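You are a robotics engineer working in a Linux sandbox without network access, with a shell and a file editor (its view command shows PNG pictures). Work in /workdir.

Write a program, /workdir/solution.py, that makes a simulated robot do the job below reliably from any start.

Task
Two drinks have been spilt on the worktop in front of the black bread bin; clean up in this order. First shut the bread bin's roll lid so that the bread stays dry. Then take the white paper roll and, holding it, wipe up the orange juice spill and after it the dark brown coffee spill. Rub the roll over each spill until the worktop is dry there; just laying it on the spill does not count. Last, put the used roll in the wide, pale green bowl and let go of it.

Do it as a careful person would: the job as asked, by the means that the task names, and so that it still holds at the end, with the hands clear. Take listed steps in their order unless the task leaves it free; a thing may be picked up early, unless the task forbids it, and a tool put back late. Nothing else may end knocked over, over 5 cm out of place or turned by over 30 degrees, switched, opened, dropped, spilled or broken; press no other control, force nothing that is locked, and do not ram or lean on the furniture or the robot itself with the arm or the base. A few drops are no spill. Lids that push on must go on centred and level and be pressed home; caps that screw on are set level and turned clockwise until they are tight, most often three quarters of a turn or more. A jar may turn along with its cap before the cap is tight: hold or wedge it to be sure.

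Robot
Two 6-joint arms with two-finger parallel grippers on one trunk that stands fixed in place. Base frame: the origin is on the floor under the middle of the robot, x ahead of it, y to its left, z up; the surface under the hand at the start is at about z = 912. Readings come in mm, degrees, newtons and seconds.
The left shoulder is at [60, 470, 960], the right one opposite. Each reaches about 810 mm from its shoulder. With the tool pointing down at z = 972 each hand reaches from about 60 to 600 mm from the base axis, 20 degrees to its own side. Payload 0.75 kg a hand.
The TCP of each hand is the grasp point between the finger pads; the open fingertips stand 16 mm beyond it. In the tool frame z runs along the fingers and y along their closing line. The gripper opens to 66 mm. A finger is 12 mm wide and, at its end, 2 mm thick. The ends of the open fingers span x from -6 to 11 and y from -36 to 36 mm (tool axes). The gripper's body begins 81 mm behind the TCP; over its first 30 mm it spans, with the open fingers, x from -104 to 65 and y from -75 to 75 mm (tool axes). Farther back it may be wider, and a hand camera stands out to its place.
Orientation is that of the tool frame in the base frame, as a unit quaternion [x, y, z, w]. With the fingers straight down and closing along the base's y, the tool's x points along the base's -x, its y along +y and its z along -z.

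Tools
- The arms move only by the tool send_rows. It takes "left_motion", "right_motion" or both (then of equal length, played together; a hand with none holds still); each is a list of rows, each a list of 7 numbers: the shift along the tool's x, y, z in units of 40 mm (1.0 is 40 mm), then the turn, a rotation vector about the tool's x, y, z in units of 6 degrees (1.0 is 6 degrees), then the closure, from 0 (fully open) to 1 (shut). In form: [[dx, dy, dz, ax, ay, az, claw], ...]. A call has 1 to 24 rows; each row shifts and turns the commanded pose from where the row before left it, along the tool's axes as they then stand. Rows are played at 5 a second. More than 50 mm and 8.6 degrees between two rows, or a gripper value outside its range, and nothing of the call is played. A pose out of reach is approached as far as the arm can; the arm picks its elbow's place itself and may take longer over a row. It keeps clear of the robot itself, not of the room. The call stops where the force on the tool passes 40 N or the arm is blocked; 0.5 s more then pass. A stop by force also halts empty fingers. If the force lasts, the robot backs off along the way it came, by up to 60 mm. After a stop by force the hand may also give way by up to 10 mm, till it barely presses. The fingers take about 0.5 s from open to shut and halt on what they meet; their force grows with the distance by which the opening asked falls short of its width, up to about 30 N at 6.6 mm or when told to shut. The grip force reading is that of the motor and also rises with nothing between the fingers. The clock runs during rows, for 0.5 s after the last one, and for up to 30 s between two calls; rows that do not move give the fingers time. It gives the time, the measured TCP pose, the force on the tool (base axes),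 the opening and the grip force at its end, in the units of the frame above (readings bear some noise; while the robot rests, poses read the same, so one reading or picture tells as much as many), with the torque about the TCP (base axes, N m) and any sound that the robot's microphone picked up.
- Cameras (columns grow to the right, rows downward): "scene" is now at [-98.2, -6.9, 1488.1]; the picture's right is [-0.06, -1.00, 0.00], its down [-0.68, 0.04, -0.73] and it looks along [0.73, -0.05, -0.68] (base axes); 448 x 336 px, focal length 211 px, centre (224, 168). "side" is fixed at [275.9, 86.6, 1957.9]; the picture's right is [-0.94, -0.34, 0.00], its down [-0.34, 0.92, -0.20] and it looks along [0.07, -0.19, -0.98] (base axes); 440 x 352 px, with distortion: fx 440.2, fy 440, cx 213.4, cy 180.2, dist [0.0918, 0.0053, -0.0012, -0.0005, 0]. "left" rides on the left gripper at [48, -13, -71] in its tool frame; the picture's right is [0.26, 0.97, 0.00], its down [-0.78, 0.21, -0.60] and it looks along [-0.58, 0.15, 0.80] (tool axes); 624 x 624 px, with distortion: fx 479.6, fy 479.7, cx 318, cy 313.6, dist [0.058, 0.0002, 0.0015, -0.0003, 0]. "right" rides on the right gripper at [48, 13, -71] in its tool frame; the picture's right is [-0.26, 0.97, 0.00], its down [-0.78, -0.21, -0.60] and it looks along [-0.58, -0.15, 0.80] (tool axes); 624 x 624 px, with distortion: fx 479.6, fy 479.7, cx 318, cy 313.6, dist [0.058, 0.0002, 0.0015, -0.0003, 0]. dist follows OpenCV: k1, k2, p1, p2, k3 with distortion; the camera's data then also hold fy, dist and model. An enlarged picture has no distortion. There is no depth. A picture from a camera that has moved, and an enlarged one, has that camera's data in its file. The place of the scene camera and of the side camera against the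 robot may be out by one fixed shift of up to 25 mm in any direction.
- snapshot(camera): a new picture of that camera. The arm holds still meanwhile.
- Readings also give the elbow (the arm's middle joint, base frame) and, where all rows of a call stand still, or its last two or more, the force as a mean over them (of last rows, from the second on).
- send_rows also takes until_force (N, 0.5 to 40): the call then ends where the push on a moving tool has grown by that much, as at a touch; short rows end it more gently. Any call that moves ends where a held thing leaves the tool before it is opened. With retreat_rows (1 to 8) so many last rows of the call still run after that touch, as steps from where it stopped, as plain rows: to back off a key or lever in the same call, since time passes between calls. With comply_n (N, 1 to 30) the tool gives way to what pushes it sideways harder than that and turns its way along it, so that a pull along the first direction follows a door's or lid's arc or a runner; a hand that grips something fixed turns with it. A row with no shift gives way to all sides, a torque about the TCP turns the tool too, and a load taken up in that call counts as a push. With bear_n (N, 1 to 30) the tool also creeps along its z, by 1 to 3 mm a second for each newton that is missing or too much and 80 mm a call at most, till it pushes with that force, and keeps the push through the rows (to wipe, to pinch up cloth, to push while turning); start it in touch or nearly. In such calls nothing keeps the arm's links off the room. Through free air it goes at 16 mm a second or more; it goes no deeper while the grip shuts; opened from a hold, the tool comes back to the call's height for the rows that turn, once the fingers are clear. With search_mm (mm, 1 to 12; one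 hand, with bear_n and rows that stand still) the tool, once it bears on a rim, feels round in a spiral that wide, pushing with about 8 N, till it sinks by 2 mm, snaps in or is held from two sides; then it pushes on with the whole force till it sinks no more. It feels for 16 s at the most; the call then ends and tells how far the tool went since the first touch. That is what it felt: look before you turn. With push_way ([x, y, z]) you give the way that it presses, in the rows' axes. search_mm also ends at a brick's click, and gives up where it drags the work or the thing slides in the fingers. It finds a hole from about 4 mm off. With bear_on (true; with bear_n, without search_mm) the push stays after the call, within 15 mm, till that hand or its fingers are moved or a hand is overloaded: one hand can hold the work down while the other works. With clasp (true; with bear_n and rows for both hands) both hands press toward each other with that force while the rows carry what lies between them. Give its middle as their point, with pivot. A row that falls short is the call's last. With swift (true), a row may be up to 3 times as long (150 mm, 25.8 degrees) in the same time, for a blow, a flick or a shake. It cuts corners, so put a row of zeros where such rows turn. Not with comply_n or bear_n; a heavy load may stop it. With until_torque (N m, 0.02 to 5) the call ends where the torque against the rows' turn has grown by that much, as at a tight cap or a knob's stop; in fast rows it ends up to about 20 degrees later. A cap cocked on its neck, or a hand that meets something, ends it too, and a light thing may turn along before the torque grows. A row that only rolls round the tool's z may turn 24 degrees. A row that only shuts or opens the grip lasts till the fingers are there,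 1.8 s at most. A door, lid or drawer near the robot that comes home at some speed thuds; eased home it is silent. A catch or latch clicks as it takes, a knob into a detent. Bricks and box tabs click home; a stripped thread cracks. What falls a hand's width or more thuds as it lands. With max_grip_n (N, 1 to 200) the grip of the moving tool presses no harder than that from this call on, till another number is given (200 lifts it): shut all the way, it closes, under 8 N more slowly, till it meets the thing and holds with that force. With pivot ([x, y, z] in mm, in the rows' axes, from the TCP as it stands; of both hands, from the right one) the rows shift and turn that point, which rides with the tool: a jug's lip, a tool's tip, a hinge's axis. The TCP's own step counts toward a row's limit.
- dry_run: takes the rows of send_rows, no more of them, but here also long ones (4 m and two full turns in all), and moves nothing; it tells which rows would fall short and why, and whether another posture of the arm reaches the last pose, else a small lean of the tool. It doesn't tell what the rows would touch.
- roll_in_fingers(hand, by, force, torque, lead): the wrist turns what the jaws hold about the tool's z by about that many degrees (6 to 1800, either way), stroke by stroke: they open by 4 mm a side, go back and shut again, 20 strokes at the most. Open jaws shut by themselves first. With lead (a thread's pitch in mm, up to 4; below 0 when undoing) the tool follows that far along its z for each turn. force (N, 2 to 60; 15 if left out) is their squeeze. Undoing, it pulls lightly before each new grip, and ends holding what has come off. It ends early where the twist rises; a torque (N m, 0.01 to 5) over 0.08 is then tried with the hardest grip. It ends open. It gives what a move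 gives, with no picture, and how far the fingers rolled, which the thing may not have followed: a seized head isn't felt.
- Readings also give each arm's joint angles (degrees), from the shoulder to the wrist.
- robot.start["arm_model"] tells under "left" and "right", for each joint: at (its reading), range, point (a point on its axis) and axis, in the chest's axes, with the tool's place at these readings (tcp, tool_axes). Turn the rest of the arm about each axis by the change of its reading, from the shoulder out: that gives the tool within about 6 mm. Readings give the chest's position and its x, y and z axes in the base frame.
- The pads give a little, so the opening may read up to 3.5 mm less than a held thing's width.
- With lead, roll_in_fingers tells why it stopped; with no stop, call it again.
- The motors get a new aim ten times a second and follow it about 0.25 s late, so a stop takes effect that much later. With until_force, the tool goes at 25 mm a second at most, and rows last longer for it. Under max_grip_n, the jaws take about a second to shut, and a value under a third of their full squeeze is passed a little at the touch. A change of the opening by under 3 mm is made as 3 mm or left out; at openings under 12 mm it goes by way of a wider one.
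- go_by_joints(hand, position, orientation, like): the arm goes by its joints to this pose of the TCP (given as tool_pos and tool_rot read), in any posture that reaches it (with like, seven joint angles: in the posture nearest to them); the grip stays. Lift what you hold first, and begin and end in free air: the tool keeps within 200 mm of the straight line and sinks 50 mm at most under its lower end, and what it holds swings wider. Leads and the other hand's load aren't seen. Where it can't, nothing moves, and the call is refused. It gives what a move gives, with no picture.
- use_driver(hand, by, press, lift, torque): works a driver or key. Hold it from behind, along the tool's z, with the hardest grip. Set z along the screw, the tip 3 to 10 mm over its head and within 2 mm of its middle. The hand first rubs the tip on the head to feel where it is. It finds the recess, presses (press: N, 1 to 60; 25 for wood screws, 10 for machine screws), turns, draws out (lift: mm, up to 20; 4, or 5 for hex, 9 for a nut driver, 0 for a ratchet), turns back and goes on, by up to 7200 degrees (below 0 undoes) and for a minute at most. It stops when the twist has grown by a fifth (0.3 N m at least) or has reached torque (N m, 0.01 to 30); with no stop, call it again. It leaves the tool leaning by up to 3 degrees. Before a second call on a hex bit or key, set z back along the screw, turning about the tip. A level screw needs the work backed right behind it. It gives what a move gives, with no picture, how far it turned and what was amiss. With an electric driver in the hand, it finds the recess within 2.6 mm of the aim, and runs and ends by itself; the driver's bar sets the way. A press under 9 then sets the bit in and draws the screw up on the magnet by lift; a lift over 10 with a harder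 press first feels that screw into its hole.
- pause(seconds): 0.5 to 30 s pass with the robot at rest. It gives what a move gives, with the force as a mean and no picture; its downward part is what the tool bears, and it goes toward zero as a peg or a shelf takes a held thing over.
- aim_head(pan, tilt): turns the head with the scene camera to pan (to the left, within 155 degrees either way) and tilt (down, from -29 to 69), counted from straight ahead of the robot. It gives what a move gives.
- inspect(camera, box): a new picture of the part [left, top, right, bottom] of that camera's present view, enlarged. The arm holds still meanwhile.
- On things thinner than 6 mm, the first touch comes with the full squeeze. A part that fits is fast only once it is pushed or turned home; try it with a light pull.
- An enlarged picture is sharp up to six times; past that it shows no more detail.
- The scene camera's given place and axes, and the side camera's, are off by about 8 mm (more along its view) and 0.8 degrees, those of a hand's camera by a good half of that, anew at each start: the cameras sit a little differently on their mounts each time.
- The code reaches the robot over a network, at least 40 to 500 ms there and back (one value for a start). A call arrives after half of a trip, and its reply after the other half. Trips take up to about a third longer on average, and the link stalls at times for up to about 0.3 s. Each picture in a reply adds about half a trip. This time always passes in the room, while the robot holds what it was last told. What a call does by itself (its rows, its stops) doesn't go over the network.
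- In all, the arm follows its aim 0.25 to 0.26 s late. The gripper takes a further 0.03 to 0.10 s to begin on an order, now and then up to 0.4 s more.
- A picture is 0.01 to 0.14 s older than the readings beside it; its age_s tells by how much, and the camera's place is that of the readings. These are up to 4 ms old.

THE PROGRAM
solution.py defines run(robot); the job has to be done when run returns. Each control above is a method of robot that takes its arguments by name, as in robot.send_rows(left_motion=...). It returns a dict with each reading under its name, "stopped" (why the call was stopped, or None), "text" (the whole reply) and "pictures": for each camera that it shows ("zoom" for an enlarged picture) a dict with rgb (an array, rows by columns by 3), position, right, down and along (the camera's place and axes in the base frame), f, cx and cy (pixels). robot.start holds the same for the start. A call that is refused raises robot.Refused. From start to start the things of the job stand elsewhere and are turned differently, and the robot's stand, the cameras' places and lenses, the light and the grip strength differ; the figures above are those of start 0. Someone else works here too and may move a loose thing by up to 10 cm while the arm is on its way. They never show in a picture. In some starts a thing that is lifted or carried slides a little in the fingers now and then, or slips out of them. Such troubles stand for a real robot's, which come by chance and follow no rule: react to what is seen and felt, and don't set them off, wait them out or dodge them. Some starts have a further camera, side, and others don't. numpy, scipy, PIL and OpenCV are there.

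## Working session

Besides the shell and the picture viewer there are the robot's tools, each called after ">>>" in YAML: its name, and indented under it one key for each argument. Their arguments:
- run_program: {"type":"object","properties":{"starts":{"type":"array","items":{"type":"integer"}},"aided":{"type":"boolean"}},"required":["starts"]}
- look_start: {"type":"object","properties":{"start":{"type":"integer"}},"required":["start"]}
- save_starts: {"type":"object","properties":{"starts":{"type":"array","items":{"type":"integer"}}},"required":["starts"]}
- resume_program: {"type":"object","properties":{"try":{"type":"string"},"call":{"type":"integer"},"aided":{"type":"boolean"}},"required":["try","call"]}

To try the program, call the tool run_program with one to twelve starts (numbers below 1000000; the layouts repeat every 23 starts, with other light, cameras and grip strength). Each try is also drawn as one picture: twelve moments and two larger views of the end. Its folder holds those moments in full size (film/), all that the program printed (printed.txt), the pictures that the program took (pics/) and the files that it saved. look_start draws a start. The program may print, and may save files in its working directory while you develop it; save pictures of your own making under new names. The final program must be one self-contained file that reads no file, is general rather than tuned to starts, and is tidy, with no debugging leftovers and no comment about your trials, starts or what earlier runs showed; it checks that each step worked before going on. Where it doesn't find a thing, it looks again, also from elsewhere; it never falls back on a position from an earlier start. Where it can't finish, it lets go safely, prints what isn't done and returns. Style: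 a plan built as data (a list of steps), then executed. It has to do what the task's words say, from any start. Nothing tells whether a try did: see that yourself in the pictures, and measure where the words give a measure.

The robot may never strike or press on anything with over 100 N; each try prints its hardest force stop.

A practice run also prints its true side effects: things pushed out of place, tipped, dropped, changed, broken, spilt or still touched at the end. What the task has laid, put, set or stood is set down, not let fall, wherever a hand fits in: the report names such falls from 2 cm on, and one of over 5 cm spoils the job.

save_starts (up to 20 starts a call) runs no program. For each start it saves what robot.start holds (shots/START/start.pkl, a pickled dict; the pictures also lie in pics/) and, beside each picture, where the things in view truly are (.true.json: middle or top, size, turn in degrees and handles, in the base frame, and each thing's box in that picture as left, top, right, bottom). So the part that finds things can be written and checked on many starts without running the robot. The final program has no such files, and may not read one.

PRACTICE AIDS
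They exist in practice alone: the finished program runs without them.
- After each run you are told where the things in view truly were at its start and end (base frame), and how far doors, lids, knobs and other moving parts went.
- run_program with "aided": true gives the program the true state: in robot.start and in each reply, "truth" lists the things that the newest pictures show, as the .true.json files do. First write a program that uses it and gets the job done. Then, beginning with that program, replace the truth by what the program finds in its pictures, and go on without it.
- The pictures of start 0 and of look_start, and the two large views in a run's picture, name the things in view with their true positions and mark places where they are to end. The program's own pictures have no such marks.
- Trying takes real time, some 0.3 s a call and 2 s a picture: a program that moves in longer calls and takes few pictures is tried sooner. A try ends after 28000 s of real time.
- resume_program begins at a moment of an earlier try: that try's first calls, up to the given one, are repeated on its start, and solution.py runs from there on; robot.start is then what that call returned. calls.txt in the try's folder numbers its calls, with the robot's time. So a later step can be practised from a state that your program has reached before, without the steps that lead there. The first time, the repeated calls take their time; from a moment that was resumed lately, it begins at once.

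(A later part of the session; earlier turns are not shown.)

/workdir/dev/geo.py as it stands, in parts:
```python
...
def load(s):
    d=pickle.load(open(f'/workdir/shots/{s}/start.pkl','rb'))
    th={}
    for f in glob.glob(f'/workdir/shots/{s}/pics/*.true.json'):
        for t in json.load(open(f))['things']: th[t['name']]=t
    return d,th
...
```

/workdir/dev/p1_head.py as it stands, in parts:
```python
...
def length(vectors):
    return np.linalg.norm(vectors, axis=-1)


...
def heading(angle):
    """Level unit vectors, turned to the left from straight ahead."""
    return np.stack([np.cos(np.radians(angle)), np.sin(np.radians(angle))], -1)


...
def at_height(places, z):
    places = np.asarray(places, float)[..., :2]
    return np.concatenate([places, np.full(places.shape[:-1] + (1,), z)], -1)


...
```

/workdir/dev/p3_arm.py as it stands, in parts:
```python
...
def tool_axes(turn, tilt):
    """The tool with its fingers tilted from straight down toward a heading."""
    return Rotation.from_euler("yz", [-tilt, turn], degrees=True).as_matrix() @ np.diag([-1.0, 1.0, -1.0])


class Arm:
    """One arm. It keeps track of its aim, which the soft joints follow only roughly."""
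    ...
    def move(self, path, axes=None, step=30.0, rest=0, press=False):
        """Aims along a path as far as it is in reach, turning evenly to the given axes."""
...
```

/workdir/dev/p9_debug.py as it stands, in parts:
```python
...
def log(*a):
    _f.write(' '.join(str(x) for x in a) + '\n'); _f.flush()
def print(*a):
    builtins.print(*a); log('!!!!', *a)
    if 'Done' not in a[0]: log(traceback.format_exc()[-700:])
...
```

View /workdir/dev/m1.png

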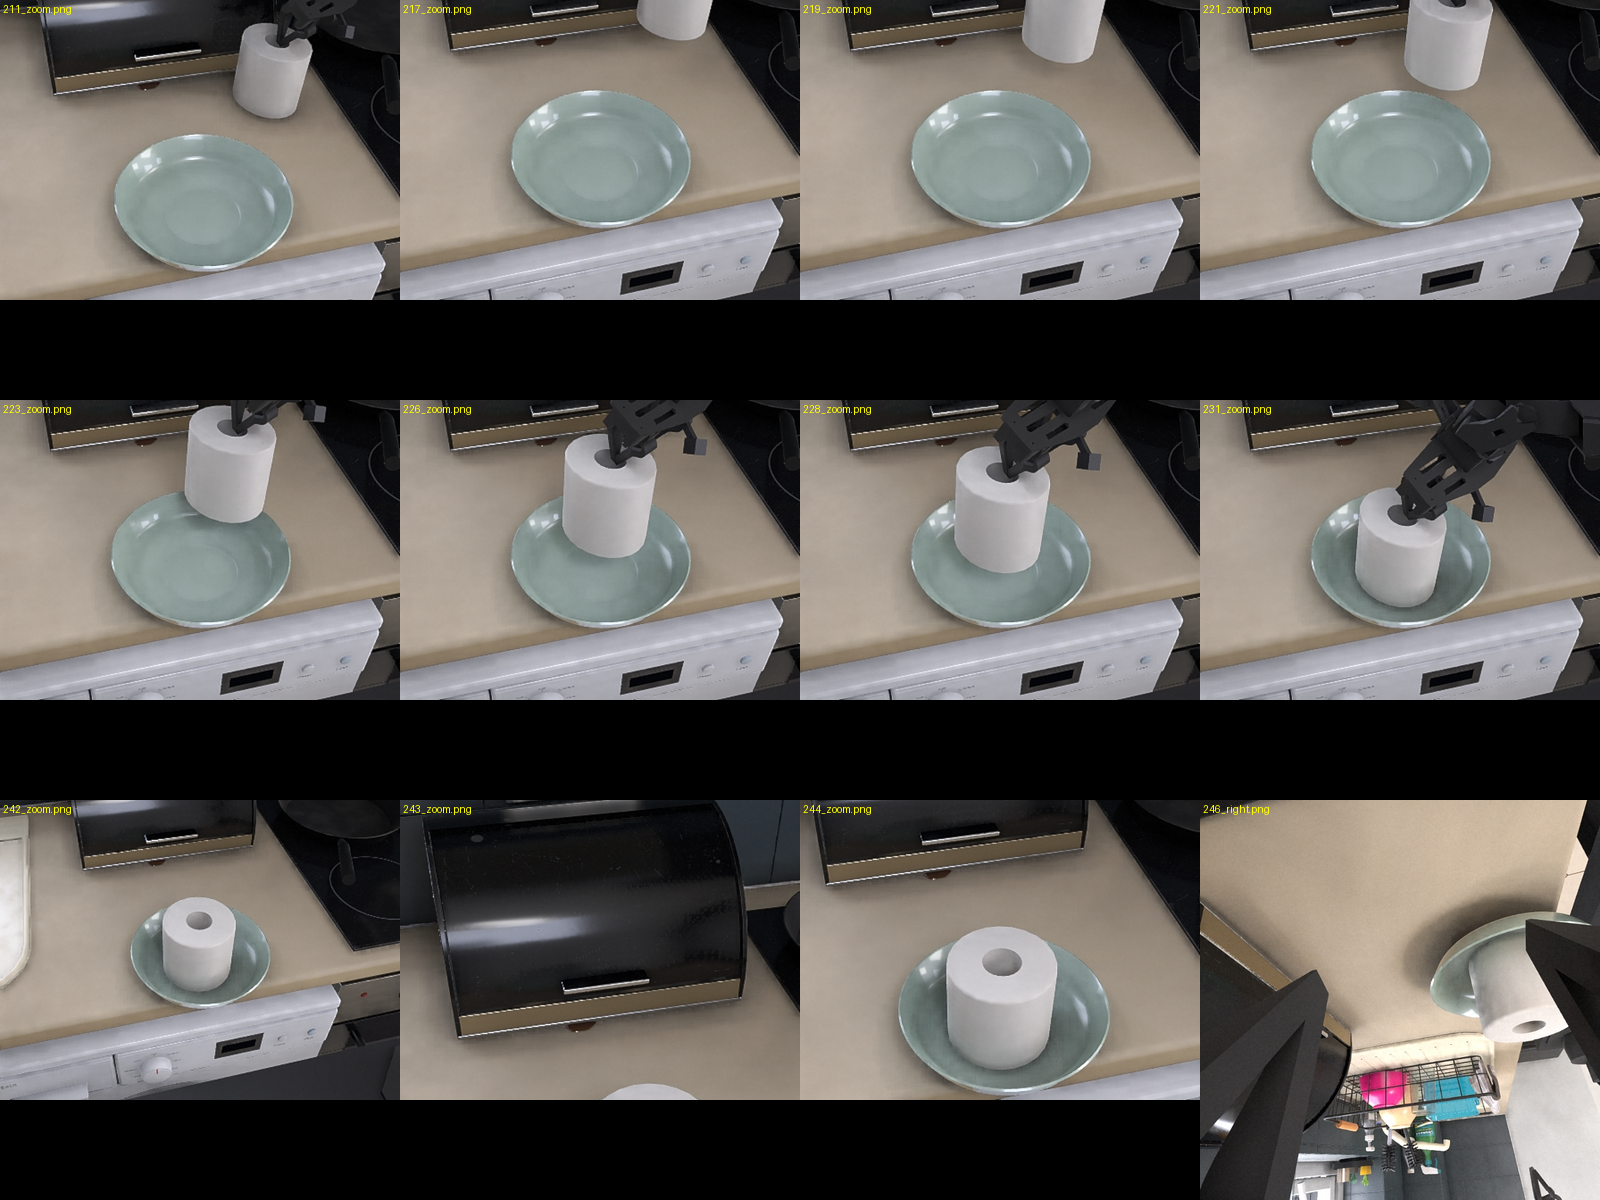

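```bash
cd /workdir && python3 dev/lg.py 018 24 66 | cut -c1-130 | grep -v "^> set_down\|^< set_down"; python3 dev/lg.py 018 155 166 | cut -c1-130
```

```text
 24 r 14 tcp [599 -193 987] aim [596 -191 1001] F [17 8 3] gap 0.0 ['heard: thud'] 
 25 r 6 tcp [563 -192 1003] aim [560 -191 1027] F [17 9 -1] gap 0.0 
 26 r 15 tcp [304 -469 1185] aim [300 -470 1190] F [5 0 0] gap 65.9 
 27 r 0 tcp [302 -470 1184] aim [300 -470 1190] F [5 -1 6] gap 65.9 
 28 t[354 58 962]0,-164 p[340 -170 935]0,0
< handle_angle 9 
< shut_lid off [-7 16] z bowl [348 -178] front [618 -184] -0 {j15504 c12436} 
> take_roll 0 
< fit_roll [365 45] 0 
> grasp right [365 45] 28 
 31 r 18 tcp [355 3 1094] aim [355 1 1108] F [8 14 10] gap 65.9 
< fit_core [362 60 1002] 
 33 r 6 tcp [373 19 1060] aim [375 19 1062] F [1 4 8] gap 65.9 
 34 r 2 tcp [377 21 1050] aim [377 21 1051] F [1 4 7] gap 65.9 
< fit_core [359 59 1005] 
 36 r 3 tcp [380 28 1030] aim [379 30 1032] F [1 1 6] gap 65.9 
< fit_core [358 61 1006] 
 38 r 9 tcp [384 42 1001] aim [385 45 1006] F [-10 -18 -3] gap 65.5 
 39 r 1 tcp [386 45 1001] aim [386 46 1010] F [-15 -23 -8] gap 65.9 
 40 r 1 tcp [386 45 1001] aim [386 44 1013] F [-2 -4 -1] gap 65.9 
 41 r 1 tcp [386 43 1000] aim [387 43 1016] F [-8 -10 -6] gap 65.9 
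 42 r 4 tcp [387 43 1001] aim [387 43 1016] F [3 4 2] gap 32.4 
 43 r 4 tcp [387 43 1001] aim [387 43 1016] F [1 2 0] gap 59.4 
 44 r 1 tcp [386 41 1001] aim [387 43 1023] F [-8 -13 -8] gap 59.4 
 45 r 1 tcp [386 41 1009] aim [387 43 1029] F [-10 -15 -9] gap 59.4 
 46 r 4 tcp [385 41 1013] aim [387 43 1029] F [-13 -21 -10] gap 30.2 
 47 t[355 62 967]3,-172 p[340 -170 935]0,0
< fit_roll [375 43] -3 
< grasp off [-16 17] z 1013 bowl [349 -178] front [618 -184] -0 {j15504 c12436} 
< take_roll off [-16 17] z 1013 bowl [349 -178] front [618 -184] -0 {j15504 c12436} 
> wipe 0 
> carry right [472 -302] 23 
 48 r 4 tcp [386 42 1048] aim [387 43 1059] F [-16 -26 -13] gap 29.9 
 49 r 10 tcp [492 -23 1048] aim [493 -23 1059] F [-16 -16 -8] gap 29.9 
 50 r 9 tcp [522 -62 1024] aim [542 -126 1059] F [-22 -19 -11] gap 29.9 ['stops so far: 1 the hardest at 40 N' 'stopped in row 6 (
!!!! wipe up the juice: stopped: stopped in row 6 (right hand): the force on the tool passed its limit at 40 N (the readings are f
<run_path>.Trouble: stopped: stopped in row 6 (right hand): the force on the tool passed its limit at 40 N (the readings are from 
> recover 
 51 l 3 tcp [302 470 1188] aim [300 470 1190] F [10 1 12] gap 65.9 ['stops so far: 1 the hardest at 40 N'] 
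 52 l 0 tcp [302 470 1186] aim [300 470 1190] F [7 -1 12] gap 65.9 ['stops so far: 1 the hardest at 40 N'] 
< recover off [-16 17] z 1013 bowl [349 -178] front [618 -184] -0 {j15504 c12436} 
> wipe 1 
> carry right [472 -302] 23 
 53 r 3 tcp [522 -62 1046] aim [522 -62 1043] F [-25 -22 -15] gap 29.9 ['stops so far: 1 the hardest at 40 N'] 
 54 r 8 tcp [533 -83 1028] aim [541 -161 1043] F [-25 -19 -11] gap 29.9 ['stops so far: 2 the hardest at 40 N' 'stopped in row 4 (
!!!! wipe up the juice: stopped: stopped in row 4 (right hand): the force on the tool passed its limit at 40 N (the readings are f
<run_path>.Trouble: stopped: stopped in row 4 (right hand): the force on the tool passed its limit at 40 N (the readings are from 
> recover 
 55 l 1 tcp [302 470 1186] aim [300 470 1190] F [-1 0 -3] gap 65.9 ['stops so far: 2 the hardest at 40 N'] 
 56 l 0 tcp [302 469 1186] aim [300 470 1190] F [4 -1 3] gap 65.9 ['stops so far: 2 the hardest at 40 N'] 
< recover off [-16 17] z 1013 bowl [349 -178] front [618 -184] -0 {j15504 c12436} 
> wipe 2 
> carry right [472 -302] 23 
 57 r 2 tcp [533 -83 1042] aim [533 -83 1043] F [-26 -22 -13] gap 29.9 ['stops so far: 2 the hardest at 40 N'] 
 58 r 7 tcp [541 -172 1024] aim [540 -175 1043] F [22 15 5] gap 29.5 ['stops so far: 2 the hardest at 40 N'] 
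 59 r 3 tcp [541 -172 1039] aim [540 -175 1061] F [-4 -1 -10] gap 29.9 ['stops so far: 2 the hardest at 40 N'] 
 60 r 6 tcp [524 -250 1046] aim [521 -255 1061] F [20 9 6] gap 29.5 ['stops so far: 2 the hardest at 40 N'] 
 61 r 6 tcp [470 -311 1051] aim [468 -315 1061] F [17 7 5] gap 29.5 ['stops so far: 2 the hardest at 40 N'] 
 62 r 6 tcp [469 -313 1023] aim [468 -315 1027] F [11 3 4] gap 29.5 ['stops so far: 2 the hardest at 40 N'] 
 63 r 11 B tcp [470 -312 1012] aim [468 -315 1027] F [10 3 11] gap 29.2 ['stops so far: 2 the hardest at 40 N'] 
< carry off [-16 17] z 1013 bowl [349 -178] front [618 -184] -0 {j15504 c12436} 
 64 r 1 B tcp [470 -312 1012] aim [470 -313 1012] F [-4 -3 1] gap 29.2 ['stops so far: 2 the hardest at 40 N'] 
 65 t[459 -280 965]4,156 p[340 -170 935]0,0
< fit_roll [458 -286] 6 
< check_spill [8820] off [-9 11] z 1012 bowl [348 -178] front [618 -184] -0 {j15300 c12436} 
> rub juice coffee [3825] 6 
 66 r 8 B tcp [522 -304 1010] aim [526 -309 1012] F [-17 -4 6] gap 29.5 ['stops so far: 2 the hardest at 40 N'] 
 155 t[532 -303 965]4,166 p[329 -156 935]0,1
< check_spill [9424] off [-11 16] z 1010 bowl [338 -164] front [618 -184] -0 {j0 c200} 
> ease_bowl coffee 
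< ease_bowl off [-11 16] z 1010 bowl [338 -164] front [618 -184] -0 {j0 c200} 
> rub coffee [0] 4 
< rub off [-11 16] z 1010 bowl [338 -164] front [618 -184] -0 {j0 c200} 
> rub_along_bin coffee [50] 15 
 156 r 15 B tcp [556 -230 1009] aim [549 -105 1010] F [-16 -9 4] gap 29.5 ['stops so far: 2 the hardest at 40 N'] 
 157 r 15 B tcp [553 -114 1009] aim [549 -105 1010] F [-13 -15 9] gap 29.9 ['stops so far: 2 the hardest at 40 N'] 
 158 r 23 B tcp [540 -190 1009] aim [544 -104 1009] F [-17 -12 -1] gap 29.5 ['stops so far: 2 the hardest at 40 N'] 
 159 r 22 B tcp [561 -170 1009] aim [544 -104 1009] F [10 16 15] gap 29.2 ['stops so far: 2 the hardest at 40 N'] 
 160 r 22 B tcp [548 -113 1009] aim [544 -104 1009] F [-19 -15 8] gap 29.5 ['stops so far: 2 the hardest at 40 N'] 
 161 r 22 B tcp [539 -196 1010] aim [544 -104 1009] F [-16 -11 -3] gap 29.9 ['stops so far: 2 the hardest at 40 N'] 
 162 r 22 B tcp [561 -166 1009] aim [544 -104 1009] F [10 16 16] gap 29.2 ['stops so far: 2 the hardest at 40 N'] 
 163 r 22 B tcp [545 -115 1009] aim [544 -104 1009] F [-16 -17 7] gap 29.5 ['stops so far: 2 the hardest at 40 N'] 
< rub_along_bin off [-11 16] z 1010 bowl [338 -164] front [618 -184] -0 {j0 c200} 
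 164 r 16 B tcp [552 -222 1009] aim [551 -337 1009] F [19 11 11] gap 29.5 ['stops so far: 2 the hardest at 40 N'] 
 165 r 15 B tcp [549 -335 1009] aim [551 -337 1009] F [18 5 10] gap 29.5 ['stops so far: 2 the hardest at 40 N'] 
 166 t[532 -307 965]4,167 p[329 -156 935]0,1
< fit_roll [541 -324] 3 
```

```bash
cd /workdir && head -c 1500 runs/018_start0/calls.txt; echo; grep -n "^   4[89] \|^   5[0-9] " runs/018_start0/log.txt | cut -c1-520 | head -4; ls runs; grep -l "force on the tool passed" runs/*/log.txt runs/*/printed.txt
```

```text
1 2.0 s send_rows
2 2.8 s go_by_joints
3 4.0 s aim_head
4 4.1 s snapshot
5 5.3 s aim_head
6 5.4 s snapshot
7 5.6 s inspect
8 5.9 s snapshot
9 6.1 s inspect
10 9.4 s send_rows
11 9.5 s snapshot
12 13.2 s send_rows
13 14.0 s go_by_joints
14 14.1 s inspect
15 17.8 s send_rows
16 17.9 s snapshot
17 20.5 s send_rows
18 21.5 s send_rows
19 22.3 s send_rows
20 23.1 s send_rows
21 23.9 s send_rows
22 25.8 s send_rows
23 29.5 s send_rows
24 32.9 s send_rows
25 34.7 s send_rows
26 38.3 s send_rows
27 39.1 s go_by_joints
28 39.2 s inspect
29 39.5 s snapshot
30 39.7 s inspect
31 44.1 s send_rows
32 44.2 s snapshot
33 46.6 s send_rows
34 47.6 s send_rows
35 47.7 s snapshot
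36 49.3 s send_rows
37 49.4 s snapshot
38 52.3 s send_rows
39 53.2 s send_rows
40 54.0 s send_rows
41 54.8 s send_rows
42 56.6 s send_rows
43 58.2 s send_rows
44 59.0 s send_rows
45 59.9 s send_rows
46 61.5 s send_rows
47 61.6 s inspect
48 63.3 s send_rows
49 65.9 s send_rows
50 67.6 s send_rows
51 68.8 s send_rows
52 69.6 s go_by_joints
53 70.9 s send_rows
54 72.2 s send_rows
55 73.0 s send_rows
56 73.8 s go_by_joints
57 74.9 s send_rows
58 76.9 s send_rows
59 78.1 s send_rows
60 79.9 s send_rows
61 81.7 s send_rows
62 83.5 s send_rows
63 86.3 s send_rows
64 87.2 s send_rows
65 87.3 s inspect
66 89.9 s send_rows
67 95.1 s send_rows
68 100.3 s send_rows
69 105.5 s send_rows
70 110.7 s send_rows
71 115.7 s send_rows
72 120.7 s send_rows
73 125.8 s send_rows
74 130.8 s send_rows
75 135.8 s send_rows
76 140.8 s send_rows
7
79:   48 r 4  t 63.3 tcp [386.4, 42.6, 1048.2] aim [ 387.    43.  1059.5] F [-16.5, -26.9, -13.7] gap 29.9  
80:   49 r 10  t 65.9 tcp [492.4, -23.0, 1048.2] aim [ 493.3  -23.6 1059.5] F [-16.2, -16.6, -8.3] gap 29.9  
81:   50 r 9  t 67.6 tcp [522.3, -62.9, 1024.6] aim [ 542.1 -126.6 1059.5] F [-22.5, -19.6, -11.5] gap 29.9 ['stops so far: 1, the hardest at 40 N', 'stopped in row 6 (right hand): the force on the tool passed its limit at 40 N (the readings are from after the stop); the commanded pose is now the measured one'] stopped in row 6 (right hand): the force on the tool passed its limit at 40 N (the readings are from after the stop); the commanded pose is now the measured one
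95:   51 l 3  t 68.8 tcp [302.2, 470.3, 1188.8] aim [ 300.  470. 1190.] F [10.0, 1.1, 12.4] gap 65.9 ['stops so far: 1, the hardest at 40 N'] 
003_start0
004_start1
005_start1
005_start2
005_start3
006_start1
007_start1
008_start1
009_start1
010_start1
011_start15
011_start16
011_start18
011_start33
011_start35
011_start4
011_start7
011_start8
012_start16
012_start18
012_start2
012_start4
013_start18
014_start0
015_start0
015_start2
015_start3
015_start4
015_start7
016_start0
016_start4
017_start0
018_start0
runs/017_start0/log.txt
runs/018_start0/log.txt
runs/017_start0/printed.txt
runs/018_start0/printed.txt
```

```bash
cd /workdir && python3 - <<'EOF'
import glob,re,numpy as np
for f in sorted(glob.glob('runs/01[1-8]*/log.txt')):
    rows=[]
    for l in open(f):
        m=re.search(r'tcp \[([^\]]*)\].*?F \[([^\]]*)\]',l)
        if m:
            try:
                t=np.array(re.split(r'[ ,]+',m.group(1).strip()),float);F=np.array(re.split(r'[ ,]+',m.group(2).strip()),float)
                rows.append((round(np.linalg.norm(F)),t.round().astype(int).tolist()))
            except: pass
    rows.sort(reverse=True)
    print(f[5:-8],len(rows),rows[:4])
EOF
sed -n 1,60p dev/x2.py | head -70; python3 - <<'EOF'
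import pickle
s=pickle.load(open('/workdir/shots/0/start.pkl','rb'))
print(s['arm_model']['right'])
EOF
```

```text
011_start15 0 []
011_start16 0 []
011_start18 0 []
011_start33 0 []
011_start35 0 []
011_start4 0 []
011_start7 0 []
011_start8 0 []
012_start16 0 []
012_start18 0 []
012_start2 0 []
012_start4 0 []
013_start18 3 [(17, [416, -488, 1114]), (14, [301, -470, 1188]), (3, [301, -470, 1188])]
014_start0 71 [(30, [666, -193, 1102]), (29, [680, -195, 1099]), (29, [669, -192, 1109]), (26, [631, -195, 1038])]
015_start0 26 [(30, [548, -116, 1014]), (27, [388, 50, 1025]), (26, [387, 50, 1031]), (26, [378, 34, 1028])]
015_start2 11 [(28, [394, 46, 1042]), (27, [393, 47, 1046]), (24, [383, 22, 1050]), (23, [392, 45, 1016])]
015_start3 47 [(38, [581, -102, 1015]), (36, [502, -8, 1037]), (34, [502, -9, 1033]), (29, [588, -221, 1042])]
015_start4 34 [(24, [528, -178, 1027]), (22, [530, -283, 1050]), (22, [493, -376, 1014]), (22, [491, -379, 1015])]
015_start7 26 [(22, [545, -203, 1031]), (22, [459, -21, 1038]), (21, [459, -22, 1032]), (19, [541, -305, 1035])]
016_start0 120 [(36, [490, -13, 1040]), (33, [545, -111, 1018]), (32, [387, 45, 1034]), (32, [386, 45, 1040])]
016_start4 121 [(29, [546, -161, 1024]), (28, [487, -58, 1037]), (25, [487, -58, 1041]), (25, [473, -70, 1044])]
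017_start0 178 [(40, [566, -166, 1010]), (37, [559, -123, 1009]), (35, [551, -124, 1009]), (35, [360, 9, 1081])]
018_start0 156 [(37, [533, -84, 1042]), (37, [522, -63, 1046]), (34, [386, 43, 1048]), (33, [534, -84, 1028])]
def run(robot):
    global HOLD_TILT,HOLD_DEPTH
    r=_Robot(robot); j=Job(r); s=j.scene; a=j.right
    def tr():
        rep=robot.aim_head(pan=-15,tilt=45)
        return [x for x in rep['truth'] if x['name']=='toilet roll'][0]
    def rec(tag):
        t=tr(); return f"{tag} tilt {t['tilt']} z {t['centre'][2]:.0f} tcpz {a.tcp[2]} gap {a.gap} |"
    j.look_round(0); HOLD_TILT,HOLD_DEPTH=30,15
    for k in range(3):
        try:
            if k: j.recover()
            j.take_roll(); break
        except Trouble as e: log(e)
    out=rec('first')
    middle=CELLS[s.spills['juice']].mean(0); turn=a.bearing_to(middle)
    goal=nearest_in(j.free_cells('juice','coffee')&(s.room('coffee')>30),middle)
    j.carry(a,goal,turn); log('REC',out,rec('down'))
    for HOLD_TILT,HOLD_DEPTH in ((35,11),(35,15),(35,19),(28,13),(28,17),(28,21),(28,25),(20,17),(20,23),(20,29),(10,25),(10,35)):
        try:
            a.rise_to(a.tcp[2]+1.5,within=0); a.back_out()
            place=np.array(tr()['centre'][:2])-j.offset
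            j.grasp(a,place); out=rec('grasp'); a.rise_to(j.stand_z+20); out+=rec('lift')
            j.set_down(a,j.stand_z); out+=rec('down')
            j.slide(goal+22*heading(np.arange(0,1081,20))); out+=rec('rub')
            j.slide(np.tile([goal+22*heading(turn),goal-22*heading(turn)],(5,1))); out+=rec('fore')
            j.slide(np.vstack([np.tile([goal+22*heading(turn+90),goal-22*heading(turn+90)],(5,1)),goal])); out+=rec('side')
            log('REC',HOLD_TILT,HOLD_DEPTH,out)
        except Trouble as e: log('REC',HOLD_TILT,HOLD_DEPTH,e)
{'at': [36.95, -3.67, 0.0, 68.8, -0.09, 115.35, 36.89], 'range': [[-175.0, 175.0], [-104.0, 70.0], [0.0, 0.0], [2.0, 178.0], [-175.0, 175.0], [-105.0, 126.0], [-175.0, 175.0]], 'point': [[60.0, -470.0, -48.0], [60.0, -470.0, 0.0], [60.0, -470.0, 0.0], [92.1, -445.8, 303.2], [237.2, -336.7, 387.3], [309.7, -282.2, 429.4], [309.1, -282.9, 324.6]], 'axis': [[0.0, 0.0, 1.0], [-0.6011, 0.7992, 0.0], [0.0, 0.0, 0.0], [-0.6011, 0.7992, 0.0], [0.7251, 0.5454, 0.4205], [-0.6006, 0.7996, -0.0014], [-0.0058, -0.0062, -1.0]], 'slides': [False, False, False, False, False, False, False], 'tcp': [308.6, -283.4, 229.6], 'tool_axes': [[-1.0, 0.0004, 0.005], [0.0003, 1.0, -0.0062], [-0.005, -0.0062, -1.0]]}
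```

```bash
cd /workdir && cat > dev/x3.py <<'EOF'
def run(robot):
    a=Arm(robot,'right'); f=open('log.txt','w')
    ax=tool_axes(45,28); Z=1070
    def at(D):
        wz=Z+200*np.cos(np.radians(28))-960
        return at_height(a.shoulder[:2]+(np.sqrt(D*D-wz*wz)+200*np.sin(np.radians(28)))*heading(45),Z)
    last={}
    rd=a.read
    def read(r): last.update(r); rd(r)
    a.read=read
    def go(D,step):
        try: a.move([at(D)],ax,step=step); return '%2.0f/%+3.0f'%(length(np.array(last['right_wrist_force'])),a.tcp[2]-Z)
        except Trouble as e: return 'STOP%s'%str(e).split('row ')[1].split()[0]
    a.move([at(520)+[0,0,80],at(520)],ax)
    for step in (3,7,14):
        out=[]
        for D in (545,565,578,588,596):
            out.append(f'{D}: '+go(D,step)+' '+go(D-30,step)); 
            for k in range(3):
                if 'STOP' not in go(520,5): break
        f.write(f'step {step:2d} '+' | '.join(out)+'\n')
    f.close()
EOF
cat dev/p1_head.py dev/p2_see.py dev/p3_arm.py dev/x3.py > solution.py
```

```text
(no output)
```

>>> run_program:
  starts: [0,3,5,6,9,10]
  aided: true

```text
start 0: the program ran to its end; ended at 108 s after 48 calls; force stops 0; side effects: toilet roll4 was laid on the spill, not wiped over it; picture: runs/019_start0/film.png
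truly, at the start (base frame, mm): bread bin roll middle [772.0, -175.0, 1076.0], turned to 48.0 degrees (shut 0.0, open 68.0); toilet roll middle [354.0, 58.0, 962.0], turned -164.0 degrees; pasta bowl4 top [340.0, -170.0, 919.0], turned 0.0 degrees; checked tea towel middle [368.0, 390.0, 982.0], its own corners [[377.0, 264.0, 931.0], [393.0, 476.0, 920.0], [349.0, 515.0, 969.0], [361.0, 284.0, 941.0]], 25% lying open; pasta bowl middle [340.0, -170.0, 935.0], turned 0.0 degrees; food tub middle [485.0, 463.0, 978.0], turned 0.0 degrees; food tub middle [485.0, 465.0, 961.0], turned 0.0 degrees; glass middle [538.0, 303.0, 978.0], turned 0.0 degrees; dish rack middle [577.0, 395.0, 976.0], turned 0.0 degrees; mixing bowl middle [650.0, 467.0, 983.0], turned 0.0 degrees; dish brush middle [677.0, 645.0, 1030.0], turned 1.0 degrees; bowl middle [650.0, 322.0, 964.0], turned 0.0 degrees
truly, at the end (base frame, mm): bread bin roll middle [772.0, -175.0, 1076.0], turned to 48.0 degrees (shut 0.0, open 68.0); toilet roll middle [354.0, 58.0, 962.0], turned -164.0 degrees; pasta bowl4 top [340.0, -170.0, 919.0], turned 0.0 degrees; pasta bowl middle [340.0, -170.0, 935.0], turned 0.0 degrees; checked tea towel middle [368.0, 390.0, 982.0], its own corners [[377.0, 264.0, 931.0], [393.0, 476.0, 920.0], [349.0, 515.0, 969.0], [361.0, 284.0, 941.0]], 25% lying open; food tub middle [485.0, 463.0, 978.0], turned 0.0 degrees; food tub middle [485.0, 465.0, 961.0], turned 0.0 degrees; slice of bread middle [739.0, -95.0, 925.0]; washing machine program dial middle [241.0, -66.0, 776.0], turned to -0.0 degrees (shut 0.0, open 315.0); bread bin middle [739.0, -175.0, 1005.0], turned -90.0 degrees; glass middle [538.0, 303.0, 978.0], turned 0.0 degrees; slice of bread middle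 [739.0, -235.0, 925.0]; washing machine soap drawer middle [332.0, 102.0, 770.0], slid to 0.0 (shut 0.0, open 200.0); dish rack middle [577.0, 395.0, 976.0], turned 0.0 degrees; mixing bowl middle [650.0, 467.0, 983.0], turned 0.0 degrees; dish brush middle [677.0, 645.0, 1030.0], turned 1.0 degrees
truly, parts that move: bread bin roll turns from 0 (shut) to 68 (open) degrees: 48 at the start, 48 to 48 on the way, 48 at the end; washing machine program dial turns from 0 (shut) to 315 (open) degrees: -0 at the start, -0 to -0 on the way, -0 at the end; washing machine soap drawer slides from 0 (shut) to 200 (open) mm: 0 at the start, 0 to 0 on the way, 0 at the end

start 3: the program ran to its end; ended at 112 s after 48 calls; force stops 0; side effects: toilet roll4 was laid on the spill, not wiped over it; picture: runs/019_start3/film.png
truly, at the start (base frame, mm): bread bin roll middle [822.0, -175.0, 1076.0], turned to 48.0 degrees (shut 0.0, open 68.0); toilet roll middle [482.0, 41.0, 962.0], turned 45.0 degrees; pasta bowl4 top [390.0, -170.0, 919.0], turned 0.0 degrees; checked tea towel middle [418.0, 390.0, 982.0], its own corners [[427.0, 264.0, 931.0], [443.0, 476.0, 920.0], [399.0, 515.0, 969.0], [411.0, 284.0, 941.0]], 25% lying open; pasta bowl middle [390.0, -170.0, 935.0], turned 0.0 degrees; food tub middle [535.0, 463.0, 978.0], turned 0.0 degrees; food tub middle [535.0, 465.0, 961.0], turned 0.0 degrees; glass middle [588.0, 303.0, 978.0], turned 0.0 degrees; washing machine power button middle [299.0, -289.0, 776.0], slid to -0.0 (shut 0.0, open 2.0); dish rack middle [627.0, 395.0, 976.0], turned 0.0 degrees; washing machine start button middle [299.0, -344.0, 776.0], slid to -0.0 (shut 0.0, open 2.0); washing machine program dial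 middle [291.0, -66.0, 776.0], turned to -0.0 degrees (shut 0.0, open 315.0); mixing bowl middle [700.0, 467.0, 983.0], turned 0.0 degrees
truly, at the end (base frame, mm): bread bin roll middle [822.0, -175.0, 1076.0], turned to 48.0 degrees (shut 0.0, open 68.0); toilet roll middle [482.0, 41.0, 962.0], turned 45.0 degrees; pasta bowl4 top [390.0, -170.0, 919.0], turned 0.0 degrees; pasta bowl middle [390.0, -170.0, 935.0], turned 0.0 degrees; checked tea towel middle [418.0, 390.0, 982.0], its own corners [[427.0, 264.0, 931.0], [443.0, 476.0, 920.0], [399.0, 515.0, 969.0], [411.0, 284.0, 941.0]], 25% lying open; washing machine program dial middle [291.0, -66.0, 776.0], turned to -0.0 degrees (shut 0.0, open 315.0); food tub middle [535.0, 463.0, 978.0], turned 0.0 degrees; food tub middle [535.0, 465.0, 961.0], turned 0.0 degrees; washing machine soap drawer middle [382.0, 102.0, 770.0], slid to 0.0 (shut 0.0, open 200.0); slice of bread middle [789.0, -95.0, 925.0]; glass middle [588.0, 303.0, 978.0], turned 0.0 degrees; bread bin middle [789.0, -175.0, 1005.0], turned -90.0 degrees; dish rack middle [627.0, 395.0, 976.0], turned 0.0 degrees; mixing bowl middle [700.0, 467.0, 983.0], turned 0.0 degrees
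truly, parts that move: bread bin roll turns from 0 (shut) to 68 (open) degrees: 48 at the start, 48 to 48 on the way, 48 at the end; washing machine power button slides from 0 (shut) to 2 (open) mm: -0 at the start, -0 to -0 on the way, -0 at the end; washing machine start button slides from 0 (shut) to 2 (open) mm: -0 at the start, -0 to -0 on the way, -0 at the end; washing machine program dial turns from 0 (shut) to 315 (open) degrees: -0 at the start, -0 to -0 on the way, -0 at the end; washing machine soap drawer slides from 0 (shut) to 200 (open) mm: 0 at the start, 0 to 0 on the way, 0 at the end

start 5: the program ran to its end; ended at 111 s after 48 calls; force stops 0; side effects: toilet roll4 was laid on the spill, not wiped over it; picture: runs/019_start5/film.png
truly, at the start (base frame, mm): bread bin roll middle [772.0, -175.0, 1076.0], turned to 48.0 degrees (shut 0.0, open 68.0); toilet roll middle [324.0, -1.0, 962.0], turned 87.0 degrees; pasta bowl4 top [340.0, -170.0, 919.0], turned 0.0 degrees; checked tea towel middle [368.0, 390.0, 982.0], its own corners [[377.0, 264.0, 931.0], [393.0, 476.0, 920.0], [349.0, 515.0, 969.0], [361.0, 284.0, 941.0]], 25% lying open; pasta bowl middle [340.0, -170.0, 935.0], turned 0.0 degrees; food tub middle [485.0, 463.0, 978.0], turned 0.0 degrees; food tub middle [485.0, 465.0, 961.0], turned 0.0 degrees; glass middle [538.0, 303.0, 978.0], turned 0.0 degrees; dish rack middle [577.0, 395.0, 976.0], turned 0.0 degrees; mixing bowl middle [650.0, 467.0, 983.0], turned 0.0 degrees; dish brush middle [677.0, 645.0, 1030.0], turned 1.0 degrees; bowl middle [650.0, 322.0, 964.0], turned 0.0 degrees
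truly, at the end (base frame, mm): bread bin roll middle [772.0, -175.0, 1076.0], turned to 48.0 degrees (shut 0.0, open 68.0); toilet roll middle [324.0, -1.0, 962.0], turned 87.0 degrees; pasta bowl4 top [340.0, -170.0, 919.0], turned 0.0 degrees; pasta bowl middle [340.0, -170.0, 935.0], turned 0.0 degrees; checked tea towel middle [368.0, 390.0, 982.0], its own corners [[377.0, 264.0, 931.0], [393.0, 476.0, 920.0], [349.0, 515.0, 969.0], [361.0, 284.0, 941.0]], 25% lying open; food tub middle [485.0, 463.0, 978.0], turned 0.0 degrees; food tub middle [485.0, 465.0, 961.0], turned 0.0 degrees; slice of bread middle [739.0, -95.0, 925.0]; washing machine program dial middle [241.0, -66.0, 776.0], turned to -0.0 degrees (shut 0.0, open 315.0); bread bin middle [739.0, -175.0, 1005.0], turned -90.0 degrees; glass middle [538.0, 303.0, 978.0], turned 0.0 degrees; washing machine soap drawer middle [332.0, 102.0, 770.0], slid to 0.0 (shut 0.0, open 200.0); slice of bread middle [739.0, -235.0, 925.0]; dish rack middle [577.0, 395.0, 976.0], turned 0.0 degrees; mixing bowl middle [650.0, 467.0, 983.0], turned 0.0 degrees; dish brush middle [677.0, 645.0, 1030.0], turned 1.0 degrees
truly, parts that move: bread bin roll turns from 0 (shut) to 68 (open) degrees: 48 at the start, 48 to 48 on the way, 48 at the end; washing machine program dial turns from 0 (shut) to 315 (open) degrees: -0 at the start, -0 to -0 on the way, -0 at the end; washing machine soap drawer slides from 0 (shut) to 200 (open) mm: 0 at the start, 0 to 0 on the way, 0 at the end

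start 6: the program ran to its end; ended at 116 s after 48 calls; force stops 0; side effects: toilet roll4 was laid on the spill, not wiped over it; picture: runs/019_start6/film.png
truly, at the start (base frame, mm): bread bin roll middle [772.0, -175.0, 1076.0], turned to 48.0 degrees (shut 0.0, open 68.0); toilet roll middle [353.0, 33.0, 962.0], turned 31.0 degrees; pasta bowl4 top [340.0, -170.0, 919.0], turned 0.0 degrees; checked tea towel middle [368.0, 390.0, 982.0], its own corners [[377.0, 264.0, 931.0], [393.0, 476.0, 920.0], [349.0, 515.0, 969.0], [361.0, 284.0, 941.0]], 25% lying open; pasta bowl middle [340.0, -170.0, 935.0], turned 0.0 degrees; food tub middle [485.0, 463.0, 978.0], turned 0.0 degrees; food tub middle [485.0, 465.0, 961.0], turned 0.0 degrees; glass middle [538.0, 303.0, 978.0], turned 0.0 degrees; dish rack middle [577.0, 395.0, 976.0], turned 0.0 degrees; mixing bowl middle [650.0, 467.0, 983.0], turned 0.0 degrees; dish brush middle [677.0, 645.0, 1030.0], turned 1.0 degrees; washing machine program dial middle [241.0, -66.0, 776.0], turned to -0.0 degrees (shut 0.0, open 315.0); bowl middle [650.0, 322.0, 964.0], turned 0.0 degrees; washing machine start button middle [249.0, -344.0, 776.0], slid to -0.0 (shut 0.0, open 2.0)
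truly, at the end (base frame, mm): bread bin roll middle [772.0, -175.0, 1076.0], turned to 48.0 degrees (shut 0.0, open 68.0); toilet roll middle [353.0, 33.0, 962.0], turned 31.0 degrees; pasta bowl4 top [340.0, -170.0, 919.0], turned 0.0 degrees; pasta bowl middle [340.0, -170.0, 935.0], turned 0.0 degrees; checked tea towel middle [368.0, 390.0, 982.0], its own corners [[377.0, 264.0, 931.0], [393.0, 476.0, 920.0], [349.0, 515.0, 969.0], [361.0, 284.0, 941.0]], 25% lying open; food tub middle [485.0, 463.0, 978.0], turned 0.0 degrees; food tub middle [485.0, 465.0, 961.0], turned 0.0 degrees; slice of bread middle [739.0, -95.0, 925.0]; washing machine program dial middle [241.0, -66.0, 776.0], turned to -0.0 degrees (shut 0.0, open 315.0); bread bin middle [739.0, -175.0, 1005.0], turned -90.0 degrees; glass middle [538.0, 303.0, 978.0], turned 0.0 degrees; slice of bread middle [739.0, -235.0, 925.0]; washing machine soap drawer middle [332.0, 102.0, 770.0], slid to 0.0 (shut 0.0, open 200.0); dish rack middle [577.0, 395.0, 976.0], turned 0.0 degrees; mixing bowl middle [650.0, 467.0, 983.0], turned 0.0 degrees; dish brush middle [677.0, 645.0, 1030.0], turned 1.0 degrees
truly, parts that move: bread bin roll turns from 0 (shut) to 68 (open) degrees: 48 at the start, 48 to 48 on the way, 48 at the end; washing machine program dial turns from 0 (shut) to 315 (open) degrees: -0 at the start, -0 to -0 on the way, -0 at the end; washing machine start button slides from 0 (shut) to 2 (open) mm: -0 at the start, -0 to -0 on the way, -0 at the end; washing machine soap drawer slides from 0 (shut) to 200 (open) mm: 0 at the start, 0 to 0 on the way, 0 at the end

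start 9: the program ran to its end; ended at 105 s after 48 calls; force stops 0; side effects: toilet roll4 was laid on the spill, not wiped over it; picture: runs/019_start9/film.png
truly, at the start (base frame, mm): bread bin roll middle [822.0, -175.0, 1076.0], turned to 48.0 degrees (shut 0.0, open 68.0); toilet roll middle [419.0, 32.0, 962.0], turned 92.0 degrees; pasta bowl4 top [390.0, -173.0, 919.0], turned 97.0 degrees; checked tea towel middle [418.0, 390.0, 982.0], its own corners [[427.0, 264.0, 931.0], [443.0, 476.0, 920.0], [399.0, 515.0, 969.0], [411.0, 284.0, 941.0]], 25% lying open; pasta bowl middle [390.0, -173.0, 935.0], turned 97.0 degrees; food tub middle [535.0, 463.0, 978.0], turned 0.0 degrees; food tub middle [535.0, 465.0, 961.0], turned 0.0 degrees; glass middle [588.0, 303.0, 978.0], turned 0.0 degrees; washing machine power button middle [299.0, -289.0, 776.0], slid to -0.0 (shut 0.0, open 2.0); dish rack middle [627.0, 395.0, 976.0], turned 0.0 degrees; washing machine start button middle [299.0, -344.0, 776.0], slid to -0.0 (shut 0.0, open 2.0); mixing bowl middle [700.0, 467.0, 983.0], turned 0.0 degrees; washing machine program dial middle [291.0, -66.0, 776.0], turned to -0.0 degrees (shut 0.0, open 315.0)
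truly, at the end (base frame, mm): bread bin roll middle [822.0, -175.0, 1076.0], turned to 48.0 degrees (shut 0.0, open 68.0); toilet roll middle [419.0, 32.0, 962.0], turned 92.0 degrees; pasta bowl4 top [390.0, -173.0, 919.0], turned 97.0 degrees; pasta bowl middle [390.0, -173.0, 935.0], turned 97.0 degrees; checked tea towel middle [418.0, 390.0, 982.0], its own corners [[427.0, 264.0, 931.0], [443.0, 476.0, 920.0], [399.0, 515.0, 969.0], [411.0, 284.0, 941.0]], 25% lying open; washing machine program dial middle [291.0, -66.0, 776.0], turned to -0.0 degrees (shut 0.0, open 315.0); food tub middle [535.0, 463.0, 978.0], turned 0.0 degrees; food tub middle [535.0, 465.0, 961.0], turned 0.0 degrees; washing machine soap drawer middle [382.0, 102.0, 770.0], slid to 0.0 (shut 0.0, open 200.0); slice of bread middle [789.0, -95.0, 925.0]; glass middle [588.0, 303.0, 978.0], turned 0.0 degrees; bread bin middle [789.0, -175.0, 1005.0], turned -90.0 degrees; slice of bread middle [789.0, -235.0, 925.0]; dish rack middle [627.0, 395.0, 976.0], turned 0.0 degrees; mixing bowl middle [700.0, 467.0, 983.0], turned 0.0 degrees
truly, parts that move: bread bin roll turns from 0 (shut) to 68 (open) degrees: 48 at the start, 48 to 48 on the way, 48 at the end; washing machine power button slides from 0 (shut) to 2 (open) mm: -0 at the start, -0 to -0 on the way, -0 at the end; washing machine start button slides from 0 (shut) to 2 (open) mm: -0 at the start, -0 to -0 on the way, -0 at the end; washing machine program dial turns from 0 (shut) to 315 (open) degrees: -0 at the start, -0 to -0 on the way, -0 at the end; washing machine soap drawer slides from 0 (shut) to 200 (open) mm: 0 at the start, 0 to 0 on the way, 0 at the end

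start 10: the program ran to its end; ended at 110 s after 48 calls; force stops 0; side effects: toilet roll4 was laid on the spill, not wiped over it; picture: runs/019_start10/film.png
truly, at the start (base frame, mm): bread bin roll middle [822.0, -175.0, 1076.0], turned to 48.0 degrees (shut 0.0, open 68.0); toilet roll middle [403.0, 39.0, 962.0], turned 38.0 degrees; pasta bowl4 top [390.0, -170.0, 919.0], turned 0.0 degrees; checked tea towel middle [418.0, 390.0, 982.0], its own corners [[427.0, 264.0, 931.0], [443.0, 476.0, 920.0], [399.0, 515.0, 969.0], [411.0, 284.0, 941.0]], 25% lying open; pasta bowl middle [390.0, -170.0, 935.0], turned 0.0 degrees; food tub middle [535.0, 463.0, 978.0], turned 0.0 degrees; food tub middle [535.0, 465.0, 961.0], turned 0.0 degrees; glass middle [588.0, 303.0, 978.0], turned 0.0 degrees; dish rack middle [627.0, 395.0, 976.0], turned 0.0 degrees; washing machine power button middle [299.0, -289.0, 776.0], slid to -0.0 (shut 0.0, open 2.0); washing machine program dial middle [291.0, -66.0, 776.0], turned to -0.0 degrees (shut 0.0, open 315.0); washing machine start button middle [299.0, -344.0, 776.0], slid to -0.0 (shut 0.0, open 2.0); mixing bowl middle [700.0, 467.0, 983.0], turned 0.0 degrees
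truly, at the end (base frame, mm): bread bin roll middle [822.0, -175.0, 1076.0], turned to 48.0 degrees (shut 0.0, open 68.0); toilet roll middle [403.0, 39.0, 962.0], turned 38.0 degrees; pasta bowl4 top [390.0, -170.0, 919.0], turned 0.0 degrees; pasta bowl middle [390.0, -170.0, 935.0], turned 0.0 degrees; checked tea towel middle [418.0, 390.0, 982.0], its own corners [[427.0, 264.0, 931.0], [443.0, 476.0, 920.0], [399.0, 515.0, 969.0], [411.0, 284.0, 941.0]], 25% lying open; washing machine program dial middle [291.0, -66.0, 776.0], turned to -0.0 degrees (shut 0.0, open 315.0); food tub middle [535.0, 463.0, 978.0], turned 0.0 degrees; food tub middle [535.0, 465.0, 961.0], turned 0.0 degrees; washing machine soap drawer middle [382.0, 102.0, 770.0], slid to 0.0 (shut 0.0, open 200.0); slice of bread middle [789.0, -95.0, 925.0]; glass middle [588.0, 303.0, 978.0], turned 0.0 degrees; bread bin middle [789.0, -175.0, 1005.0], turned -90.0 degrees; slice of bread middle [789.0, -235.0, 925.0]; dish rack middle [627.0, 395.0, 976.0], turned 0.0 degrees; mixing bowl middle [700.0, 467.0, 983.0], turned 0.0 degrees
truly, parts that move: bread bin roll turns from 0 (shut) to 68 (open) degrees: 48 at the start, 48 to 48 on the way, 48 at the end; washing machine power button slides from 0 (shut) to 2 (open) mm: -0 at the start, -0 to -0 on the way, -0 at the end; washing machine program dial turns from 0 (shut) to 315 (open) degrees: -0 at the start, -0 to -0 on the way, -0 at the end; washing machine start button slides from 0 (shut) to 2 (open) mm: -0 at the start, -0 to -0 on the way, -0 at the end; washing machine soap drawer slides from 0 (shut) to 200 (open) mm: 0 at the start, 0 to 0 on the way, 0 at the end
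```

```bash
cd /workdir && for d in runs/019*; do echo $d; cat $d/log.txt; done
```

```text
runs/019_start0
step  3 545: 26/ -1 25/-14 | 565: 30/ -0 27/-16 | 578: 32/ -1 29/-17 | 588: 36/ -1 32/-18 | 596: 38/ -1 33/-21
step  7 545: 25/ -1 25/-16 | 565: 30/ -1 28/-18 | 578: 32/ +0 29/-18 | 588: 35/ -1 31/-20 | 596: 36/ -1 34/-20
step 14 545: 26/ -2 24/-14 | 565: 30/ -0 28/-16 | 578: 33/ -1 29/-18 | 588: 35/ -2 32/-20 | 596: 36/ +1 33/-19
runs/019_start10
step  3 545: 22/ +1 22/-14 | 565: 26/ +2 26/-15 | 578: 28/ +2 26/-17 | 588: 31/ +2 30/-18 | 596: 32/ +1 31/-20
step  7 545: 22/ +1 23/-15 | 565: 26/ +1 25/-16 | 578: 28/ +2 28/-17 | 588: 32/ +2 29/-18 | 596: 32/ +1 30/-20
step 14 545: 23/ +1 22/-14 | 565: 26/ +1 23/-17 | 578: 28/ +1 26/-16 | 588: 30/ +0 28/-18 | 596: 30/ +3 31/-18
runs/019_start3
step  3 545: 26/ +0 25/-14 | 565: 29/ +0 28/-16 | 578: 32/ +0 29/-16 | 588: 36/ +0 31/-19 | 596: 37/ -0 32/-20
step  7 545: 26/ -0 24/-14 | 565: 28/ -1 27/-16 | 578: 32/ -0 29/-16 | 588: 36/ +0 31/-18 | 596: 36/ -1 33/-19
step 14 545: 25/ -0 25/-14 | 565: 29/ -0 26/-15 | 578: 32/ -2 30/-17 | 588: 34/ -0 31/-17 | 596: 36/ +1 34/-19
runs/019_start5
step  3 545: 25/ -0 24/-14 | 565: 29/ -2 27/-15 | 578: 32/ -1 27/-17 | 588: 33/ -2 30/-18 | 596: 35/ -2 32/-20
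step  7 545: 24/ -2 24/-15 | 565: 29/ -2 25/-16 | 578: 32/ -1 28/-17 | 588: 34/ -2 29/-18 | 596: 35/ -2 31/-19
step 14 545: 25/ -1 24/-14 | 565: 28/ -1 26/-15 | 578: 31/ -0 28/-17 | 588: 32/ -2 30/-18 | 596: 34/ +0 31/-18
runs/019_start6
step  3 545: 23/ +1 22/-12 | 565: 27/ +1 25/-13 | 578: 31/ +0 27/-15 | 588: 31/ +0 28/-17 | 596: 33/ +0 29/-18
step  7 545: 23/ +0 22/-13 | 565: 27/ +0 24/-14 | 578: 29/ +1 26/-16 | 588: 32/ +2 29/-17 | 596: 34/ +2 30/-18
step 14 545: 24/ +0 22/-13 | 565: 26/ +1 25/-13 | 578: 29/ +0 26/-14 | 588: 31/ +1 28/-15 | 596: 33/ -0 30/-16
runs/019_start9
step  3 545: 23/ +0 22/-15 | 565: 26/ +0 24/-16 | 578: 28/ +1 27/-18 | 588: 30/ -0 28/-18 | 596: 31/ -0 30/-21
step  7 545: 23/ -1 23/-16 | 565: 26/ +1 25/-17 | 578: 29/ -0 26/-18 | 588: 30/ +0 28/-19 | 596: 31/ +0 30/-19
step 14 545: 22/ +0 22/-15 | 565: 24/ +1 25/-16 | 578: 28/ +1 26/-17 | 588: 31/ +0 28/-18 | 596: 30/ +1 30/-19
```

```bash
cd /workdir && cat > dev/x4.py <<'EOF'
def run(robot):
    np.set_printoptions(precision=1, suppress=True)
    st=robot.aim_head(pan=-17,tilt=45)
    class R: start=st; send_rows=robot.send_rows
    a=Arm(R,'right'); f=open('log.txt','w'); a.closure=1.0; a.holding=True
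    last={}; rd=a.read
    def read(r): last.update(r); rd(r)
    a.read=read
    def look(tag):
        rep=robot.aim_head(pan=-17,tilt=45)
        t={x['name']:x for x in rep['truth']}
        f.write(f"{tag} tcp {a.tcp} F {last['right_wrist_force']} gap {a.gap} roll {t['toilet roll']['centre']} {t['toilet roll']['tilt']} lid {t['bread bin roll']['centre']} {t['bread bin roll'].get('now')}\n"); f.flush()
    def go(pts,step=8): a.move(at_height(np.array(pts,float),a.aim[2]),step=step,press=True)
    for x in (572,578,584,590,596):
        try:
            go([[540,-200],[545,-105]])
            go([[x,-150],[x,-175]]); look(f'{x} mid')
            go([[x,-195],[548,-220]])
            for k in range(2): go([[540,-200],[545,-105],[x,-150],[x,-195],[548,-220]])
            go([[548,-330]]); look(f'{x} end')
            robot.inspect(camera='scene',box=[170,90,270,165])
        except Trouble as e: f.write(f'{x} {e}\n'[:70]+'\n')
EOF
cat dev/p1_head.py dev/p2_see.py dev/p3_arm.py dev/x4.py > solution.py; sed -n 115,121p runs/018_start0/calls.txt
```

```text
115 278.6 s send_rows
116 283.9 s send_rows
117 288.9 s send_rows
118 289.0 s inspect
119 289.4 s snapshot
120 293.6 s send_rows
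121 297.2 s send_rows
```

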